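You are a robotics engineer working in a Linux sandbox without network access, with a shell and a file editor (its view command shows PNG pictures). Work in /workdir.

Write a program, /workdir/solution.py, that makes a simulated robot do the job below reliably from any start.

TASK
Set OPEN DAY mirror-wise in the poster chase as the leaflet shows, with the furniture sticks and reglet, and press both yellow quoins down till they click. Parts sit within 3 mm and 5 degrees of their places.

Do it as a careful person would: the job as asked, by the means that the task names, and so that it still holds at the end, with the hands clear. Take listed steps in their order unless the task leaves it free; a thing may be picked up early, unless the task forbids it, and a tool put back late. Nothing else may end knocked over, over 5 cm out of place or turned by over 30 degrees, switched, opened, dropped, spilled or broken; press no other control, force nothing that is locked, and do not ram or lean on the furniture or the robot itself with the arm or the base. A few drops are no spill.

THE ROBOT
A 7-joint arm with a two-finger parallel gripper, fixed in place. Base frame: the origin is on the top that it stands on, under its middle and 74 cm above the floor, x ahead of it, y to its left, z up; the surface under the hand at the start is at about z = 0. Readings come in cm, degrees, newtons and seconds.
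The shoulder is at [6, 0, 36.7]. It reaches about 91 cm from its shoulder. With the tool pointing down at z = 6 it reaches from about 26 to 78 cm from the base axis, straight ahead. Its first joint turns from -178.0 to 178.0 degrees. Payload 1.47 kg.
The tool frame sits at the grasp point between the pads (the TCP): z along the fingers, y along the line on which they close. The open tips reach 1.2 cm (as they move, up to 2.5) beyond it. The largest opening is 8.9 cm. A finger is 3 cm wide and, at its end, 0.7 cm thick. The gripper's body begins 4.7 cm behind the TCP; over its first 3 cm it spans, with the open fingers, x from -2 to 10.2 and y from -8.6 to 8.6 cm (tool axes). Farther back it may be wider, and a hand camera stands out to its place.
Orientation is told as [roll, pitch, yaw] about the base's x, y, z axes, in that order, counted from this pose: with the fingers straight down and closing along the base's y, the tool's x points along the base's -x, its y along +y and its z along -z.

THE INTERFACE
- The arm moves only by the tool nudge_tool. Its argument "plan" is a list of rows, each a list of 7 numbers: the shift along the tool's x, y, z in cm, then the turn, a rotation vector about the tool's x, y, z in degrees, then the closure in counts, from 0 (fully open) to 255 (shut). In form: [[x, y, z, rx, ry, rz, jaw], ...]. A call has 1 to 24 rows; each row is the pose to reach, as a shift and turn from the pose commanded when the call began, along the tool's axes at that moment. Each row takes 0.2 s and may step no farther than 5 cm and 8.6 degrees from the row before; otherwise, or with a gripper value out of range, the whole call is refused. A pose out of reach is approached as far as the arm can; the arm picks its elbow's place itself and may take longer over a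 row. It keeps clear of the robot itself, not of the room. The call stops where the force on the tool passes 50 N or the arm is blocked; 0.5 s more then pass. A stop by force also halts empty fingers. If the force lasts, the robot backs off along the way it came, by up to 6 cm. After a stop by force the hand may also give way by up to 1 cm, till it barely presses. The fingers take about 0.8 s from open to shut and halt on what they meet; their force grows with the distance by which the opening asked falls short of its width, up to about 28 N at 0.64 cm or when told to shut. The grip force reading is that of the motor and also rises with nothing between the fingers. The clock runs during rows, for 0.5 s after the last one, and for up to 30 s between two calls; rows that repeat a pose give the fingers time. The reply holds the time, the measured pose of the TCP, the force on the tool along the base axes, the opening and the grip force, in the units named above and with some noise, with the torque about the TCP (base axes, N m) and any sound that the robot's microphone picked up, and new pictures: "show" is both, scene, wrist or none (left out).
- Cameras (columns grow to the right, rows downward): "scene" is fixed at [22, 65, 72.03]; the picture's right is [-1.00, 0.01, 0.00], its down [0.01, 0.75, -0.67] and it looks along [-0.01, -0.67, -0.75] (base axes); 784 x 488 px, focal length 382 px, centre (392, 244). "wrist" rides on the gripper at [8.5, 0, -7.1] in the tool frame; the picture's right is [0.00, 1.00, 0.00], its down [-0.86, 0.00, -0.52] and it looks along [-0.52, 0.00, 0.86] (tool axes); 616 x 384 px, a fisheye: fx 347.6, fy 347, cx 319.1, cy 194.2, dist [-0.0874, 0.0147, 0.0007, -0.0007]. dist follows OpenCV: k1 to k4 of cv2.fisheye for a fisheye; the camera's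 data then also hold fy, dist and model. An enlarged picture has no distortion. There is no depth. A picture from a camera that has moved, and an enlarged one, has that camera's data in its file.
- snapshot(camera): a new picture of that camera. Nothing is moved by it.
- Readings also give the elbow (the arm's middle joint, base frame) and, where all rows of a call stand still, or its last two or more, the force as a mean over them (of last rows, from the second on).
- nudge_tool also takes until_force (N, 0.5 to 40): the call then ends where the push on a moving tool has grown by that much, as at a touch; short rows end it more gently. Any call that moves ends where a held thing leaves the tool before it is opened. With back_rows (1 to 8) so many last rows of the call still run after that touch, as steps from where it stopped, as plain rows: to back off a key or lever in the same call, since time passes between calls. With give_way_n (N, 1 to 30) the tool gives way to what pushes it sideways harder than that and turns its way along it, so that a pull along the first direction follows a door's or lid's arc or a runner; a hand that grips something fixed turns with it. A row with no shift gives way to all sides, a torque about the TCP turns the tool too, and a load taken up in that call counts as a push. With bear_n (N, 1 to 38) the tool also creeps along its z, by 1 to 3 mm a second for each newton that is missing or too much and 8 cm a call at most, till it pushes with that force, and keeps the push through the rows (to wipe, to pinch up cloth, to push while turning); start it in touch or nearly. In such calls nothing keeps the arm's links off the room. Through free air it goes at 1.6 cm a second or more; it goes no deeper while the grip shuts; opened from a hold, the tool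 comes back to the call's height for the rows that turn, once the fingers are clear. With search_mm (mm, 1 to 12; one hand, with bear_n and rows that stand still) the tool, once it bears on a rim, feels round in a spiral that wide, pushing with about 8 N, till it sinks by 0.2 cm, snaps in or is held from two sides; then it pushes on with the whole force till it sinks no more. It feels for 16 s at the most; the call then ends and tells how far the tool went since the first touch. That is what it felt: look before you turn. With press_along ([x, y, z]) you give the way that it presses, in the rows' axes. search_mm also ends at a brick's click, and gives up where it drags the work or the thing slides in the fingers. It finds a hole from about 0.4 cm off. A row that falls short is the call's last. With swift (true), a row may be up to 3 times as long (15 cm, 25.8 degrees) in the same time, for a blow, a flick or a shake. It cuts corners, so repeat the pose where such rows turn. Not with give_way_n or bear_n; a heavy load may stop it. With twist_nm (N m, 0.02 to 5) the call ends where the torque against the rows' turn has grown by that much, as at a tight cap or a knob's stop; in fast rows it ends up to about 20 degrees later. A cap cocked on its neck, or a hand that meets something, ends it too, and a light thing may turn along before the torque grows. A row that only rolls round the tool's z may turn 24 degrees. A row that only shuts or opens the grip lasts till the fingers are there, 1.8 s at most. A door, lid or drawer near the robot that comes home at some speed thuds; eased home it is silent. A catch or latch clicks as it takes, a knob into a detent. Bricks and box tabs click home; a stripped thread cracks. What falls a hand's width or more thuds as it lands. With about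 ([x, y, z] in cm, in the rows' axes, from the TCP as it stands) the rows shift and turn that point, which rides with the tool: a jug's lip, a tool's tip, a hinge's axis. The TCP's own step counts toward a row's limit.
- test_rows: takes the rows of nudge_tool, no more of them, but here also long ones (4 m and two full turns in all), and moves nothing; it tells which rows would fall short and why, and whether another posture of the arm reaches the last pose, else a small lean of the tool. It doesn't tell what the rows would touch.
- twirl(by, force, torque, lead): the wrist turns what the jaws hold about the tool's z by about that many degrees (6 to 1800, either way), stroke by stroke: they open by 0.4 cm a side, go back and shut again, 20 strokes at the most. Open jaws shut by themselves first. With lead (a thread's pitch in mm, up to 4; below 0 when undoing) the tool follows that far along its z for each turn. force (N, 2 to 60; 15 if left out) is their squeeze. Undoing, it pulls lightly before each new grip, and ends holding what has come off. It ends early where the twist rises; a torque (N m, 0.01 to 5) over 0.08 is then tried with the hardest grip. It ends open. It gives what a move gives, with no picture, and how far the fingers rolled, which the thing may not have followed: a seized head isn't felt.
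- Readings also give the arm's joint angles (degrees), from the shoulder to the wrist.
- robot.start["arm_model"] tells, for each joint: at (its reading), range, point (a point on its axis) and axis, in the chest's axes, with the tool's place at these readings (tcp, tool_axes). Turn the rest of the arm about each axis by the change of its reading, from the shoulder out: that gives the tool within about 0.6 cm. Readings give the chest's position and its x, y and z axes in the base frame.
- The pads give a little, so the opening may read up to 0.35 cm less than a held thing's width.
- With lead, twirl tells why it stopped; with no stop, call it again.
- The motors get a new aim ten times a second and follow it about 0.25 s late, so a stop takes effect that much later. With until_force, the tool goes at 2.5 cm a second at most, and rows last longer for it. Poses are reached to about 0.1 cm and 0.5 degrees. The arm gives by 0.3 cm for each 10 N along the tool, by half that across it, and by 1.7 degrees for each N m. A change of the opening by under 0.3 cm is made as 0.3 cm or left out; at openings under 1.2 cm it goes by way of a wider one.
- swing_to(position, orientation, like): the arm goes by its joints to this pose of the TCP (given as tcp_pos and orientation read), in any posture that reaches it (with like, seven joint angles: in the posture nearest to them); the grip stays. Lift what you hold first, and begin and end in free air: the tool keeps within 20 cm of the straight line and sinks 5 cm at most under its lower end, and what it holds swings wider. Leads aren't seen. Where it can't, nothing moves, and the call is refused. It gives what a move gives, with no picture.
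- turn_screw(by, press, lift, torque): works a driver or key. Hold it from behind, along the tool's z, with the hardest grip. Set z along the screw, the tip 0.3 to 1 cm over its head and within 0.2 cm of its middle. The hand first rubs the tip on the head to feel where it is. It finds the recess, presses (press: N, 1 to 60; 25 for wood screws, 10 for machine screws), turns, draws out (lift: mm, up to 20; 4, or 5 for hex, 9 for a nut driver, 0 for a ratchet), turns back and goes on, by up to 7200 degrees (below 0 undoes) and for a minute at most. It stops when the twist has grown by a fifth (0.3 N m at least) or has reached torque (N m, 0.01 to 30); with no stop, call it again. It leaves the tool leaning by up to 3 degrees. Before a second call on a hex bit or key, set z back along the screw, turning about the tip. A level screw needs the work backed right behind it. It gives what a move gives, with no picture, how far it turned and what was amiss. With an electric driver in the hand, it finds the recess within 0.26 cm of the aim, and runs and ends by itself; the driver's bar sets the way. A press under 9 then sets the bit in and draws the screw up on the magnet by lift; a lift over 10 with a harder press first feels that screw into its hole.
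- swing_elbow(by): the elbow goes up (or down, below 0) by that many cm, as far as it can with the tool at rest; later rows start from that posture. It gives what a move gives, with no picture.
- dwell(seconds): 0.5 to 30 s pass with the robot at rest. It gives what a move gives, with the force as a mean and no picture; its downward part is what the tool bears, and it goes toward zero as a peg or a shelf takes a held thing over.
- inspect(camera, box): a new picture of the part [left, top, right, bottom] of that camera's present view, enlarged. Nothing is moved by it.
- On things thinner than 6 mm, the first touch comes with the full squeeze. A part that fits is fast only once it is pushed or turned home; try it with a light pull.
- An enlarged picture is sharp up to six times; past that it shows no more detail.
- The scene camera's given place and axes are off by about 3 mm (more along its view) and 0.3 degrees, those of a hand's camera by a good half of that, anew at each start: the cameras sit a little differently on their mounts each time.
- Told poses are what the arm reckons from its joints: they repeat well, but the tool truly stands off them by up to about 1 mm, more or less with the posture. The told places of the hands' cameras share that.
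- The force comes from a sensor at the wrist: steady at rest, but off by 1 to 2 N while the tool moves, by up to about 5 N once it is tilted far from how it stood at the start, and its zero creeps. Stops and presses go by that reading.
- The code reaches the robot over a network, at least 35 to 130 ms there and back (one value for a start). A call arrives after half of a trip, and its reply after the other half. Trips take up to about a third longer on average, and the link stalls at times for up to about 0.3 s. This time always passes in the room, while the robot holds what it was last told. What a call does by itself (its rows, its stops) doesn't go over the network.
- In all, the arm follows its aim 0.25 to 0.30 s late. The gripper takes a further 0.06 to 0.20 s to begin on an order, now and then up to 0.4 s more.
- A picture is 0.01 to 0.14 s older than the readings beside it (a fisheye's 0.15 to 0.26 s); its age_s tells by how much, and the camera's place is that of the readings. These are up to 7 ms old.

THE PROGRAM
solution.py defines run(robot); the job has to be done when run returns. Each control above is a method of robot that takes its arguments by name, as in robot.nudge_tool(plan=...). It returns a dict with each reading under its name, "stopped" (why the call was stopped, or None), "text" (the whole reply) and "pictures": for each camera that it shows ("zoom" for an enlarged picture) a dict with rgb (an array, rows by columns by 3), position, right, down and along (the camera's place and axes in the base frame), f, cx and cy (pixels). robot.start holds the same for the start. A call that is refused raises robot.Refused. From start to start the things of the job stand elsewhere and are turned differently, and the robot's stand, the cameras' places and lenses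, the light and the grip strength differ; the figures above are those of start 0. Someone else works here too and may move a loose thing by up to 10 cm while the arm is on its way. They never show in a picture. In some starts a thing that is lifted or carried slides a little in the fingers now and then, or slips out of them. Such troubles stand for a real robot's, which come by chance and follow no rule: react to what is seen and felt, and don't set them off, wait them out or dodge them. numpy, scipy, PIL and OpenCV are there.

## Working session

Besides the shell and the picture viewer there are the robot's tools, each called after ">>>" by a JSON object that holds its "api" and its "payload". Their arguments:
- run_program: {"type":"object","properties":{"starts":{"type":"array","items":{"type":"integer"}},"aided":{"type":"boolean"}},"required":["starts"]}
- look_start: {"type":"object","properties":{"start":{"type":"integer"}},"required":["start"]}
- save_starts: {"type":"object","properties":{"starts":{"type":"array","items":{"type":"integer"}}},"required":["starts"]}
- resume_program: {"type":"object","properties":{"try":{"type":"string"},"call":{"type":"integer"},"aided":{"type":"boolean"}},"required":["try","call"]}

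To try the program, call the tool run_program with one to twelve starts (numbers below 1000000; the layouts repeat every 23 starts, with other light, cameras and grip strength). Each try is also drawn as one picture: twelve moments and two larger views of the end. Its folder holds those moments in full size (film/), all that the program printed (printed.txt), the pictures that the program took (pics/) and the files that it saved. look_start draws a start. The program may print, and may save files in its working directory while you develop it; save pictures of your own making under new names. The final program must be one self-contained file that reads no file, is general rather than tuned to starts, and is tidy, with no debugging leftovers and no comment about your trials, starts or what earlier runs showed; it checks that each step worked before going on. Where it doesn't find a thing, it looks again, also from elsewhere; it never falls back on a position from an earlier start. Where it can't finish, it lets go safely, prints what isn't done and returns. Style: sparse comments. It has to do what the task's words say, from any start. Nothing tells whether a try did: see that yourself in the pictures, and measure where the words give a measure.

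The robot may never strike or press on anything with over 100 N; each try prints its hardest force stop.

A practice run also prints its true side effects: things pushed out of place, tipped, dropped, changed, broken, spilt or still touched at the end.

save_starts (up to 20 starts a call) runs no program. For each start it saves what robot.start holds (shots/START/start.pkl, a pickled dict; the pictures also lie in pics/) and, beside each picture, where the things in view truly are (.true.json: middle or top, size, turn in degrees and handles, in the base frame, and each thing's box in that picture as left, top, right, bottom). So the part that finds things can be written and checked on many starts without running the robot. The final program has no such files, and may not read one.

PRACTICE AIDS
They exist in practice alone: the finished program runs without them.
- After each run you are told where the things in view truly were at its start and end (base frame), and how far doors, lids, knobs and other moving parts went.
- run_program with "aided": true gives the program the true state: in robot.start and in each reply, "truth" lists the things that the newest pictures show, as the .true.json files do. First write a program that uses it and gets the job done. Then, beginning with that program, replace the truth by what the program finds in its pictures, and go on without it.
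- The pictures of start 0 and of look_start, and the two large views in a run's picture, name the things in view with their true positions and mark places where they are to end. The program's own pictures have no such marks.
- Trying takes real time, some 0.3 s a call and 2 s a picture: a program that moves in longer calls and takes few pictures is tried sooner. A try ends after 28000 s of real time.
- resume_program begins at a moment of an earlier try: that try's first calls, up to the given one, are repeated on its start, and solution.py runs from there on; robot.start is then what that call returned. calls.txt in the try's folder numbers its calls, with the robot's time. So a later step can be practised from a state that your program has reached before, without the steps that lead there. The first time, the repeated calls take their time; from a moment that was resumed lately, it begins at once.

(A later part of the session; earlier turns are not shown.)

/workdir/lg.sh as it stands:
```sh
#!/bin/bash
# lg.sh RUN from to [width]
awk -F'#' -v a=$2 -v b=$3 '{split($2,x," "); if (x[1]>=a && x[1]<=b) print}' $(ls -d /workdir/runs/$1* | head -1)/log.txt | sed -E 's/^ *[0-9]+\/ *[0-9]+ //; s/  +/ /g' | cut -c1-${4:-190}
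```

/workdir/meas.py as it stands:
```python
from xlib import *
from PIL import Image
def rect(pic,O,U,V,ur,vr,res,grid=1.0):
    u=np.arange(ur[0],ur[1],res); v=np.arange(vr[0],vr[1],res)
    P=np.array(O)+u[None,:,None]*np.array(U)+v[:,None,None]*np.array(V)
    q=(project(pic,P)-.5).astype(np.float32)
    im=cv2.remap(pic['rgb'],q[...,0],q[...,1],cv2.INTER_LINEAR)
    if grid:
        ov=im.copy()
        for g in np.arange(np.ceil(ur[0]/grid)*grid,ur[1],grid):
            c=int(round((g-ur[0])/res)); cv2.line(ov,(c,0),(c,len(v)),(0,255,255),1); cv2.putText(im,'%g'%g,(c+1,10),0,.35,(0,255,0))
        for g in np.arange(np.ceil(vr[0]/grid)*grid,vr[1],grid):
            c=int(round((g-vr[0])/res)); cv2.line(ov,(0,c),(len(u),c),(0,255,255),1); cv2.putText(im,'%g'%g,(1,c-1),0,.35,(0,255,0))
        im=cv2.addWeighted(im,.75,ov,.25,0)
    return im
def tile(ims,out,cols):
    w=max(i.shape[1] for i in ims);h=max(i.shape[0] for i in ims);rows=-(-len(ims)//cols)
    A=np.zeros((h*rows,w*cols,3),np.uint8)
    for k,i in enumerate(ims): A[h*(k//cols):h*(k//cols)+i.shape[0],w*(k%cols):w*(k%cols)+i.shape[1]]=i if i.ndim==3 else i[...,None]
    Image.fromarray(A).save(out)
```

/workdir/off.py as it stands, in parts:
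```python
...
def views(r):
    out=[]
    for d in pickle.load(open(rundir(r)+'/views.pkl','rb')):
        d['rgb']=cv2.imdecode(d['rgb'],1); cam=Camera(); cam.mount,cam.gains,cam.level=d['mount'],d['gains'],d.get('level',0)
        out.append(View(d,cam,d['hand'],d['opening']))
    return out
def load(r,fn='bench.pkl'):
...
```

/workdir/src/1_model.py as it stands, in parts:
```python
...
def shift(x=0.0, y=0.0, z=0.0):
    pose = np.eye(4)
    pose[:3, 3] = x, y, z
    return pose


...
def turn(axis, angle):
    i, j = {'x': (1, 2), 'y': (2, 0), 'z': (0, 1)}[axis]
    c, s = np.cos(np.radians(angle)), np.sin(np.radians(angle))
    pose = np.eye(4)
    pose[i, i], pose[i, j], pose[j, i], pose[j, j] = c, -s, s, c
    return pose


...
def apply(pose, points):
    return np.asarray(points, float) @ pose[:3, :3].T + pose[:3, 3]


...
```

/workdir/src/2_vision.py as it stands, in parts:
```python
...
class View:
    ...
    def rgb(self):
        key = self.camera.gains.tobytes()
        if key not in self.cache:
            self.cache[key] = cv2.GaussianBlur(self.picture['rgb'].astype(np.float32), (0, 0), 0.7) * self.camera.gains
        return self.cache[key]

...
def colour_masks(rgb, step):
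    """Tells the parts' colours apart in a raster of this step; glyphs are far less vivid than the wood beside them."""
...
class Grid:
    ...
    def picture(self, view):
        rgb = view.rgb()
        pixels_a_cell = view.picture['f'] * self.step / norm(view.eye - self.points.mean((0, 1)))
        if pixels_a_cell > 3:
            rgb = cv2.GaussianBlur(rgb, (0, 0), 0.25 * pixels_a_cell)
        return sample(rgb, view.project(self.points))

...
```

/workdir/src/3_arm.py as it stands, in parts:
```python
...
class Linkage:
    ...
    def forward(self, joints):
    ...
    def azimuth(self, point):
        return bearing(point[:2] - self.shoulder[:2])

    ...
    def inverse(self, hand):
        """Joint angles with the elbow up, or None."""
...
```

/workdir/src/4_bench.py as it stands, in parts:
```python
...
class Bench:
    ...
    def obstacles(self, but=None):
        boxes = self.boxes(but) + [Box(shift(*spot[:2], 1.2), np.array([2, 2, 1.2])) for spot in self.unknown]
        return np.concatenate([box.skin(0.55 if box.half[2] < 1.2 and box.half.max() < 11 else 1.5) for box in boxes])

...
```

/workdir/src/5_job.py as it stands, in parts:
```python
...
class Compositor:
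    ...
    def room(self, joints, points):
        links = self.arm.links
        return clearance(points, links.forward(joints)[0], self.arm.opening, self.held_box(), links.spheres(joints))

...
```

```bash
cd /workdir; for s in 20 7 18 13; do echo == $s; grep "TROUBLE\|REFUSED" runs/014_start$s/log.txt | head -4 | cut -c14-200; done; grep -h inhand runs/014_start20/log.txt runs/014_start7/log.txt runs/014_start18/log.txt| cut -c14- | sed -E 's/  +/ /g' | awk 'NR<14 || (NR>19 && NR<32) || NR>40'
```

```text
== 20
463        !! TROUBLE the long quoin does not stay in one place
482        !! TROUBLE the long quoin does not sit in the fingers as it should
499        !! TROUBLE the long quoin does not sit in the fingers as it should
516        !! TROUBLE the long quoin does not sit in the fingers as it should
== 7
499        !! TROUBLE the long quoin does not sit in the fingers as it should
516        !! TROUBLE the long quoin does not sit in the fingers as it should
533        !! TROUBLE the long quoin does not sit in the fingers as it should
550        !! TROUBLE the long quoin does not sit in the fingers as it should
== 18
158      !! TROUBLE the held thing left the tool; the commanded pose is now the measured one
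159    !! TROUBLE the hand fell short
289      !! TROUBLE the held thing left the tool; the commanded pose is now the measured one
289    !! TROUBLE there is no free place on the table
== 13
35        REFUSED swing_to it found no way there; nothing moved
37        REFUSED swing_to it found no way there; nothing moved
38        REFUSED swing_to it found no way there; nothing moved
40        REFUSED swing_to it found no way there; nothing moved
59 inhand view23 0.97 [ 0.04 0.01 0.04 -0. 0.07 0.14] 0.97 [ 0.04 0.01 0.07 -0. 0.41 0.14]
89 inhand view29 0.93 [-0.08 0.01 -0.03 -0. 0.07 0.02] 0.94 [-0.06 0.02 -0.06 -0.01 1.04 0.07]
134 inhand view37 0.94 [ 0.06 -0.01 -0.01 -0. -0.02 0.05] 0.95 [ 0.07 -0.01 -0.02 -0. -1.2 0.06]
163 inhand view43 0.93 [-0.01 0.01 0.02 -0.01 -0.08 0.05] 0.95 [-0.03 0.01 0.05 -0. -0.5 0.02]
209 inhand view52 0.97 [ 0.04 0.01 0.04 -0.02 -0.03 0.1 ] 0.97 [ 0.05 0.01 0.04 -0.02 -0.18 0.1 ]
238 inhand view58 0.74 [-0.02 -0.03 -0.02 0. 0.05 0.14] 0.78 [ 0. -0.02 -0.06 0. -0.19 0.07]
267 inhand view64 0.96 [-0.04 -0.04 -0.01 -0.01 0.05 0.11] 0.96 [-0.04 -0.04 -0.01 -0.01 0.21 0.12]
296 inhand view70 0.93 [ 0.01 0.01 0.03 -0.01 -0.16 0.06] 0.95 [ 0.03 -0. 0. -0.01 -0.65 0.09]
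325 inhand view76 0.96 [ 0.1 0.03 -0.04 -0. -0.09 0.02] 0.97 [ 0.13 0.03 -0.07 -0.01 -0.52 0.03]
368 inhand view84 0.85 [ 0.11 -0.04 -0.02 -0. 0.04 0.27] 0.86 [ 0.07 -0.03 0.15 -0. 1.39 0.22]
413 inhand view92 0.97 [ 0.02 -0.05 0.02 0. 0.01 0.16] 0.99 [ 0.02 -0.05 0.04 0.01 0.22 0.14]
482 inhand view109 0.56 [-0.08 -0.04 0.09 -0. -0.04 0.02] 0.58 [-0.09 -0.04 0.11 -0. -0. 0.01]
499 inhand view113 0.58 [-0.06 -0.04 0.09 0. -0.05 0.02] 0.57 [-0.08 -0.05 0.13 -0. 0.17 0.02]
80 inhand view27 0.97 [ 0.01 -0.01 -0.04 0. 0.08 -0. ] 0.99 [ 0.01 -0.01 -0.02 0. 0.26 0. ]
109 inhand view33 0.92 [-0.02 0. -0.02 -0. 0.07 0.03] 0.94 [ 0.01 0.02 -0.07 -0.01 0.97 0.09]
138 inhand view39 0.92 [ 0.02 0.01 0.01 -0. -0.05 0.02] 0.93 [ 0.01 0.02 0.02 -0. -0.5 0.02]
184 inhand view47 0.95 [-0.07 -0.06 -0.06 0. -0.04 0.01] 0.96 [-0.09 -0.06 -0.04 0.01 -0.53 -0.01]
215 inhand view53 0.97 [ 0.03 0. 0.02 -0.01 -0.02 0.04] 0.96 [ 0.03 0. 0.02 -0.01 -0.17 0.05]
244 inhand view59 0.74 [0.06 0.01 0.03 0. 0.03 0.11] 0.77 [0. 0.02 0.26 0. 1.85 0.05]
273 inhand view65 0.97 [-0.02 -0.03 -0.04 -0. 0.06 0.05] 0.96 [-0.03 -0.03 -0.04 -0. 0.34 0.05]
302 inhand view71 0.94 [-0.05 0.04 0.08 0. -0.19 -0.03] 0.95 [-0.02 0.04 0.06 -0. -0.72 0.02]
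347 inhand view79 0.94 [ 0.03 0. -0.05 -0.01 -0.04 0.06] 0.95 [ 0.03 -0. -0.05 -0.01 -0.23 0.07]
391 inhand view87 0.86 [ 0.02 -0. -0.04 0. 0.03 0.09] 0.88 [0. 0. 0.07 0. 0.88 0.07]
438 inhand view95 0.99 [-0.08 0.03 0.01 0. 0.03 0.1 ] 1.00 [-0.09 0.03 0.15 -0. 1.1 0.08]
499 inhand view105 0.52 [-0.02 -0.01 0.1 0. -0.05 0. ] 0.54 [-0.05 -0.01 0.14 0. 0.01 0. ]
85 inhand view28 0.92 [ 0. 0.04 0.02 -0. -0.08 0.02] 0.94 [ 0.02 0.03 0.04 0. -0.62 0.04]
130 inhand view36 0.91 [-0.02 0.04 -0.02 -0.01 -0.04 -0.08] 0.91 [-0.01 0.04 -0.01 -0.01 -0.43 -0.07]
188 inhand view47 0.92 [ 0.07 0.01 0.01 -0.01 0.02 -0.08] 0.91 [ 0.07 0.01 0.02 -0. 0.42 -0.08]
217 inhand view53 0.92 [0. 0.02 0.04 0. 0.06 0.01] 0.93 [-0.01 0.02 0.03 -0. 0.34 -0.01]
261 inhand view61 0.75 [ 0.06 0.03 -0.16 -0. -0.1 0.02] 0.80 [ 0.01 0.04 0.06 -0. -2.43 0. ]
```

```bash
cd /workdir && ./lg.sh 014_start18 155 166 200; ./lg.sh 014_start18 286 290 200; ./lg.sh 014_start20 446 463 170 | grep -v "H(.*t90\|quoin H" | grep "recog\|swing"; cat > t_m.py <<'E'
from off import *
ims=[]
for a in sys.argv[1:]:
    r,i=a.split(':'); v=views(r)[int(i)]
    m=colour_masks(v.rgb(),0.02); im=np.zeros_like(v.picture['rgb'])
    im[m['wood']]=(150,100,50); im[m['red']]=(255,0,0); im[m['yellow']]=(255,255,0)
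    ims+=[cv2.resize(x,(360,360)) for x in (v.picture['rgb'],im)]
tile(ims,'my/a.png',4)
E
python3 t_m.py 014_start20:109 014_start7:105 014_start7:59 014_start7:87
```

```text
#155 . nudge 8 6.0 H(69.30,7.37,3.05 h-8.7 l-0.1 r0.1) w 6.87 F [0.1, 0.2, 0.1] [7, 57, 0, 80, 0, 42, 15] 
#156 . nudge 1 H(69.34,7.41,3.12 h-8.8 l-0.0 r0.0) w 5.08 F [0.0, 0.2, 0.1] [7, 57, 0, 80, 0, 42, 15] 
#157 . nudge 5 H(69.28,7.41,7.55 h-8.8 l-0.1 r0.1) w 5.08 F [0.0, -0.1, -0.3] [7, 51, 0, 82, 0, 45, 15] 
#157 pick => T[H(69.32,7.40,3.07 h-8.6 l-0.0 r0.0) o6.9 -> P(48.00,-6.00,1.15 y81.9 t0.0) c0.0]
#157 put_down P(48.00,-6.00,1.15 y81.9 t0.0) 5.10
#158 . swing 0 H(65.01,2.25,7.68 h-33.3 l0.3 r0.4) w 0.0 F [0.1, -3.7, 0.0] [2, 43, 0, 97, 0, 38, 35] the held thing left the tool; the commanded pose is now the measured one 
#158 !! TROUBLE the held thing left the tool; the commanded pose is now the measured one
#158 free_hand letter P
#159 . nudge 2 H(65.20,2.93,10.74 h-32.5 l0.2 r0.0) w 0.0 F [-0.2, 0.0, -0.1] [3, 40, 0, 97, 0, 41, 35] 
#159 !! TROUBLE the hand fell short
#159 free_hand letter P
#159 advance letter P
#159 look_at [65.01 2.23 5.72] 18 42
#160 . swing 0 H(66.64,2.22,33.69 h2.4 l10.1 r0.0) w 0.0 F [0.2, 0.1, 0.1] [2, 18, 0, 94, 0, 57, 0] 
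#161 . nudge 1 H(66.67,2.23,33.70 h2.4 l10.1 r0.1) w 8.88 F [0.1, 0.0, -0.1] [2, 18, 0, 94, 0, 57, 0] 
#162 look_at => view41
#162 observe view41 [65.01 2.23 5.72] 20
#162 recognise view41 [67.79 5.32 1. ] => [[0.82 P P(67.85,5.26,1.15 y171.8 t0.0)] [0.54 B P(66.78,4.52,1.15 y82.2 t0.0)] [0.45 E P(67.93,5.24,1.15 y170.5 t0.0)] ..6]
#162 pick PP(67.85,5.26,1.15 y171.8 t0.0) letter P
#162 reach_for PP(67.85,5.26,1.15 y171.8 t0.0) letter P
#163 . swing 0 H(69.34,5.09,12.14 h-8.4 l-0.0 r0.1) w 8.88 F [-0.4, -0.1, 0.1] [5, 46, -1, 83, 1, 49, 12] 
#164 . nudge 1 H(69.34,5.08,12.12 h-8.4 l-0.1 r0.1) w 6.87 F [0.0, 0.1, 0.0] [5, 46, -1, 83, 1, 49, 12] 
#164 sight PP(67.85,5.26,1.15 y171.8 t0.0)
#165 recognise view42 [67.85 5.26 1.15] => [[0.97 P P(67.82,5.32,1.15 y172.5 t0.0)] [0.63 B P(66.74,4.58,1.15 y82.9 t0.0)] [0.61 E P(67.96,5.30,1.15 y172.5 t0.0)] ..6]
#166 . nudge 3 H(67.85,5.34,6.04 h-7.6 l0.1 r0.0) w 6.87 F [0.1, 0.1, 0.1] [5, 50, -1, 88, 1, 41, 11] 
#166 sight PP(67.82,5.32,1.15 y172.5 t0.0)
#286 . nudge 8 6.0 H(75.72,3.46,3.30 h90.9 l0.1 r-0.1) w 6.96 F [0.0, 0.3, 0.0] [2, 72, 0, 51, 0, 56, -88] 
#287 . nudge 1 H(75.72,3.46,3.33 h90.9 l-0.0 r-0.1) w 5.08 F [0.1, 0.2, 0.3] [2, 72, 0, 51, 0, 56, -88] 
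#288 . nudge 4 H(75.77,3.53,7.81 h90.9 l0.1 r-0.1) w 5.08 F [0.0, 0.3, -0.4] [2, 66, 0, 54, 0, 59, -87] 
#288 pick => T[H(75.74,3.49,3.28 h90.9 l-0.0 r-0.0) o6.9 -> None c0.5]
#288 insert letter Y
#289 . swing 0 H(67.77,6.33,9.08 h62.3 l0.3 r0.5) w 0.88 F [0.3, 0.9, -0.3] [5, 46, 0, 89, 0, 43, -56] the held thing left the tool; the commanded pose is now the measured one 
#289 !! TROUBLE the held thing left the tool; the commanded pose is now the measured one
#289 free_hand letter Y
#289 !! TROUBLE there is no free place on the table
#289 free_hand letter Y
#289 !! TROUBLE there is no free place on the table
#289 free_hand letter Y
#289 !! TROUBLE there is no free place on the table
#289 free_hand letter Y
#289 !! TROUBLE there is no free place on the table
#289 free_hand letter Y
#289 !! TROUBLE there is no free place on the table
#289 free_hand letter Y
#289 !! TROUBLE there is no free place on the table
#289 free_hand letter Y
#289 !! TROUBLE there is no free place on the table
#289 free_hand letter Y
#289 !! TROUBLE there is no free place on the table
#289 free_hand letter Y
#289 !! TROUBLE there is no free place on the table
#289 free_hand letter Y
#289 !! TROUBLE there is no free place on the table
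#289 free_hand letter Y
#289 !! TROUBLE there is no free place on the table
#448 . swing 0 H(52.32,-8.82,8.81 h-11.5 l25.0 r0.4) w 5.8 F [0.3, 0.6, 0.3] [-8, 25, -2, 146, 0, -17, 1] 
#449 . swing 0 H(53.37,-8.95,8.85 h-11.1 l-5.1 r0.5) w 5.8 F [0.9, 0.5, 0.6] [-9, 29, -1, 120, 0, 35, 0] 
#450 . swing 0 H(50.02,-8.35,7.34 h-10.8 l-34.9 r0.2) w 5.8 F [0.6, 0.6, 0.3] [-9, 46, -1, 93, 0, 74, 0] 
#455 . swing 0 H(48.21,-6.55,13.10 h79.1 l-0.3 r0.1) w 6.88 F [0.5, 0.6, 0.3] [-9, 13, 0, 138, 0, 28, -87] 
#457 recognise view98 [47.99 -8. 1.09] => [[0.99 long quoin P(47.99,-8.03,1.05 y79.5 t0.0)] [0.87 short quoin P(47.85,-8.82,1.05 y79.6 t0.0)] [0.50 long quoin P(47.52,-8.
#458 . swing 0 H(48.95,-2.97,10.70 h79.4 l-30.1 r0.1) w 5.49 F [0.3, 0.6, 0.0] [18, 24, -11, 128, -35, 43, -42] 
#459 recognise view99 [47.96 -8.21 1.05] => [[1.01 long quoin P(47.98,-8.03,1.05 y79.4 t0.0)] [0.86 short quoin P(47.83,-8.82,1.05 y79.6 t0.0)] [0.51 long quoin P(47.36,-
#460 . swing 0 H(47.66,-9.52,13.01 h-100.5 l-0.0 r0.0) w 5.49 F [0.4, 0.5, 0.5] [-11, 13, -1, 137, 0, 28, 87] 
#461 recognise view100 [47.98 -8.03 1.05] => [[0.95 long quoin P(48.04,-8.00,1.05 y79.5 t0.0)] [0.88 short quoin P(47.90,-8.78,1.05 y79.4 t0.0)] [0.50 long quoin P(47.78,
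#462 . swing 0 H(48.99,-2.53,10.71 h79.3 l-30.0 r-0.1) w 5.49 F [0.5, 0.4, 0.3] [18, 24, -10, 127, -35, 44, -42] 
#463 recognise view101 [48.1 -7.72 1.05] => [[1.00 long quoin P(47.98,-8.00,1.05 y79.3 t0.0)] [0.89 short quoin P(48.13,-7.21,1.05 y79.5 t0.0)] [0.51 long quoin P(47.36,-
```

View /workdir/my/a.png

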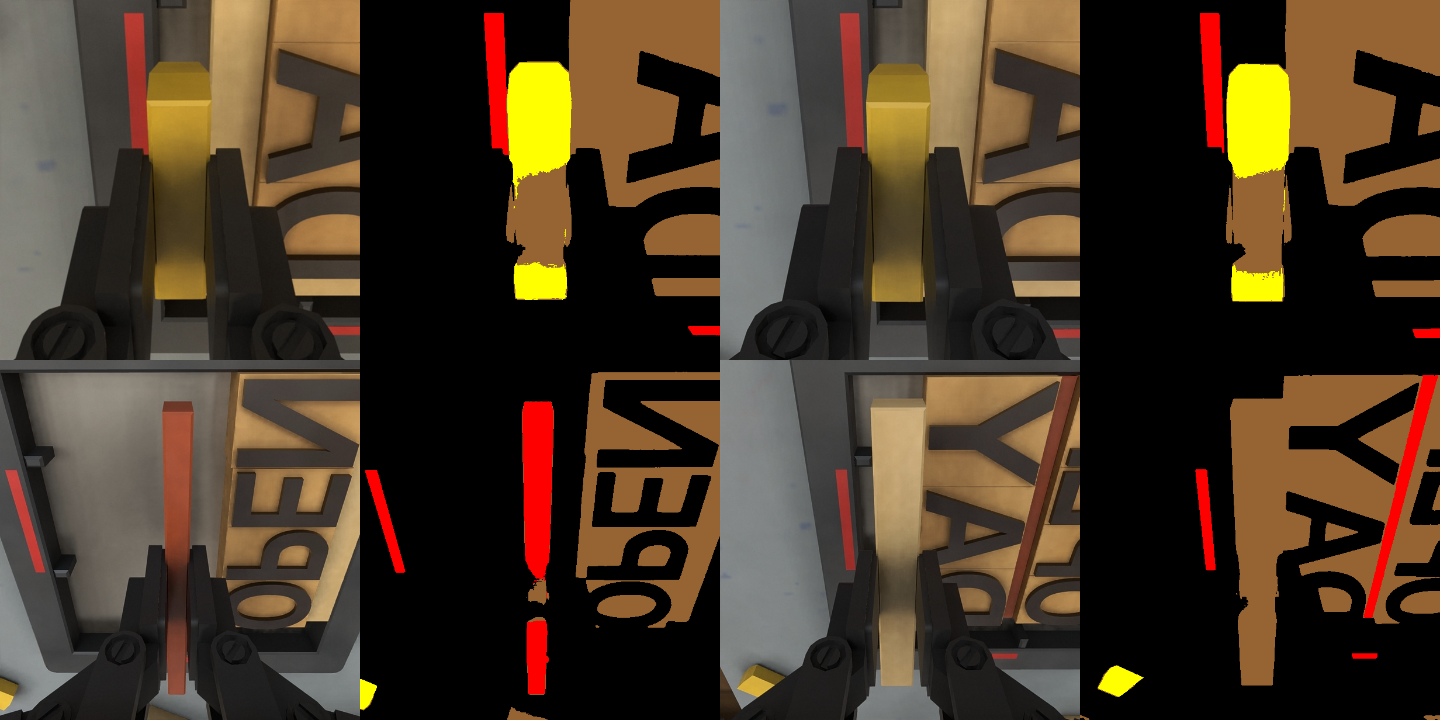

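```bash
cd /workdir; ./lg.sh 014_start13 33 48 150; echo; ./lg.sh 014_start13 244 264 150 | grep -v "recog\|sight" | head -24; grep -c REFUSED runs/014*/log.txt
```

```text
#33 . swing 0 H(34.13,-32.33,27.99 h-49.1 l0.1 r-0.1) w 8.9 F [-0.2, -0.4, -0.2] [-46, -4, -2, 130, 0, 54, 0] 
#34 view_chase => view13
#34 calibrate => [P(34.13,-32.21,-0.00 y137.1 t0.0) 0.79]
#34 explore [[ 36.72 -91.6 1. ] [ 55.52 -65.07 1. ] [ 36.78 -62.64 1. ] ..17]
#34 look_at [ 26.95 -18.75 1. ] 15 36
#35 REFUSED swing_to it found no way there; nothing moved
#36 . swing 0 H(30.64,-25.05,29.14 h-45.4 l5.1 r-0.1) w 8.9 F [-0.5, -0.1, 0.0] [-44, -24, -1, 148, 0, 51, 0] 
#37 REFUSED swing_to it found no way there; nothing moved
#38 REFUSED swing_to it found no way there; nothing moved
#39 . swing 0 H(28.85,-21.72,31.71 h-43.5 l7.6 r0.0) w 8.9 F [-0.6, 0.3, -0.3] [-43, -37, 0, 153, 0, 56, 0] 
#40 REFUSED swing_to it found no way there; nothing moved
#41 . swing 0 H(28.82,-21.76,35.74 h-43.6 l7.6 r-0.1) w 8.9 F [-0.2, 0.1, 0.1] [-42, -38, 0, 147, 0, 63, 0] 
#42 REFUSED swing_to it found no way there; nothing moved
#43 . swing 0 H(28.86,-21.81,39.76 h-43.6 l7.6 r-0.1) w 8.9 F [-0.5, 0.1, 0.1] [-42, -38, 0, 141, 0, 70, 0] 
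#44 REFUSED swing_to it found no way there; nothing moved
#45 REFUSED swing_to it found no way there; nothing moved
#46 . swing 0 H(28.08,-20.74,35.05 h-66.0 l7.8 r1.0) w 8.9 F [-0.4, 0.2, 0.3] [-39, -40, 0, 149, -5, 64, 27] 
#47 REFUSED swing_to it found no way there; nothing moved
#48 REFUSED swing_to it found no way there; nothing moved

#244 . nudge 1 H(27.28,-29.47,12.25 h-43.1 l-0.0 r0.2) w 8.9 F [-0.7, 0.0, -0.1] [-52, 5, -1, 151, 0, 23, -10] 
#244 inspect OP(29.98,-31.92,1.65 y137.1 t0.0) letter O
#245 inspect => [ 0.02 -1.09 -0. -0.01 0. -0.17]
#245 push OP(29.94,-31.84,1.55 y136.9 t0.0) letter O False
#246 . swing 0 H(32.42,-29.20,6.74 h-43.1 l-0.1 r0.2) w 8.9 F [-0.8, -0.1, 0.1] [-47, 20, 0, 144, 0, 15, -4] 
#247 . nudge 1 H(32.42,-29.22,6.76 h-43.1 l0.1 r0.2) w 0.0 F [-0.5, 0.2, -0.1] [-47, 20, 0, 144, 0, 15, -4] 
#248 . nudge 8 5.0 H(32.35,-29.23,4.49 h-43.1 l-0.0 r0.2) w 0.0 F [-0.2, 0.3, -0.3] [-47, 24, 0, 143, 0, 11, -4] 
#249 . nudge 10 6.0 H(31.36,-30.30,4.47 h-43.1 l0.1 r0.1) w 0.0 F [-0.3, 0.2, 0.0] [-50, 25, 0, 142, 0, 11, -6] 
#250 . nudge 2 H(31.61,-30.06,4.48 h-43.1 l0.1 r0.2) w 0.0 F [-0.3, 0.0, 0.1] [-49, 25, 0, 143, 0, 11, -6] 
#251 . nudge 3 H(31.60,-30.04,8.46 h-43.1 l0.1 r0.2) w 0.0 F [-0.6, -0.1, -0.3] [-49, 17, 0, 144, 0, 18, -6] 
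#251 stand_back OP(29.20,-32.63,1.55 y137.1 t0.0)
#252 . swing 0 H(26.48,-30.09,12.31 h-43.1 l0.2 r0.1) w 0.0 F [-0.4, -0.3, -0.3] [-53, 5, -2, 151, 0, 23, -12] 
#253 . nudge 1 H(26.58,-30.10,12.32 h-43.2 l0.1 r0.2) w 8.83 F [-0.2, -0.1, -0.1] [-53, 5, -2, 151, 0, 23, -12] 
#253 inspect OP(29.20,-32.63,1.55 y137.1 t0.0) letter O
#254 inspect => [ 0.02 0. -0. -0.01 0.01 -0.07]
#254 advance => True
#254 free_hand reglet
#254 advance reglet
#254 pick regletP(17.83,2.54,0.80 y144.4 t0.0) reglet
#254 reach_for regletP(17.83,2.54,0.80 y144.4 t0.0) reglet
#255 . swing 0 H(22.05,-0.50,10.61 h-35.6 l-30.0 r0.0) w 8.83 F [0.0, -0.5, -0.8] [-16, -3, 3, 166, 15, 46, 8] 
#256 . nudge 1 H(22.16,-0.55,10.62 h-35.7 l-30.1 r0.0) w 5.44 F [-0.1, -0.4, -0.5] [-16, -3, 3, 166, 15, 46, 8] 
#258 . nudge 3 H(18.90,1.87,6.14 h-35.6 l-30.1 r0.0) w 5.44 F [-0.1, -0.4, -0.4] [-13, 6, 7, 171, 26, 31, 3] 
#260 . nudge 2 H(18.87,1.78,6.15 h-35.5 l-30.0 r0.0) w 2.62 F [0.3, -0.4, -0.3] [-13, 6, 6, 171, 26, 31, 3] 
runs/014_start13/log.txt:14
runs/014_start18/log.txt:0
runs/014_start20/log.txt:0
runs/014_start7/log.txt:0
```

```bash
cd /workdir && ./lg.sh 014_start13 261 264 150 | head -12; grep REFUSED runs/014_start13/log.txt | cut -c13-18 | tr '\n' ' '; cat > t_r.py <<'E'
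from off import *
c=load('014_start13'); b=c.bench; a=c.arm
print(a.links.limits)
pts=b.obstacles(); j=np.array(a.reply['joint angles']); print(j, a.links.forward(j)[0][:3,3], a.aim[:3,3], a.links.inverse(a.aim), c.room(j,pts))
for out,up in ((0,4),(0,10),(10,3),(-10,3)):
    door=shift(*apply(turn('z',a.links.azimuth(a.aim[:,3])),[out,0,up]))@a.aim; q=a.links.inverse(door); print(out,up,q, None if q is None else c.room(q,pts))
E
python3 t_r.py
```

```text
#261 . nudge 8 6.0 H(18.92,1.87,3.08 h-35.5 l-30.1 r0.0) w 2.62 F [0.1, -0.6, -0.3] [-14, 17, 9, 168, 31, 23, -1] 
#262 . nudge 1 H(18.92,1.87,3.08 h-35.5 l-30.1 r0.0) w 0.83 F [0.0, -0.5, -0.3] [-14, 17, 9, 168, 31, 23, -1] 
#263 . nudge 5 H(18.93,1.83,7.62 h-35.5 l-30.1 r0.0) w 0.83 F [0.1, -0.5, -0.5] [-13, 1, 5, 172, 23, 35, 5] 
#263 pick => T[H(18.92,1.82,3.18 h-35.5 l-30.0 r-0.0) o2.6 -> P(4.00,-26.00,0.80 y85.6 t0.0) c0.3]
#263 put_down P(4.00,-26.00,0.80 y85.6 t0.0) 0.80
#263 !! TROUBLE no clear way for the arm
#263 free_hand reglet
#263 put_down P(4.00,-26.00,0.80 y85.6 t0.0) 1.03
#263 !! TROUBLE no clear way for the arm
#263 free_hand reglet
#263 put_down P(4.00,-26.00,0.80 y85.6 t0.0) 1.03
#263 !! TROUBLE no clear way for the arm
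#35    #37    #38    #40    #42    #44    #45    #47    #48    #49    #51    #54    #59    #61    [[-175.  175.]
 [-116.  118.]
 [-175.  175.]
 [  -3.  181.]
 [-175.  175.]
 [ -95.  178.]
 [-175.  175.]]
[-13.    1.    5.9 172.4  23.8  35.9   5.5] [19.01  1.84  7.6 ] [18.92  1.82  7.67] [-13.2    0.66   6.05 172.6   23.62  36.07   5.58] 1.5885012062997625
0 4 [-13.34 -13.64   4.31 173.83  18.38  48.81  10.3 ] 1.4514549536504757
0 10 [-13.8  -30.98   2.58 172.07  13.95  67.51  14.87] 3.0
10 3 [-10.64   5.06   6.74 155.31  20.14  47.56  14.33] 3.0
-10 3 None None
```

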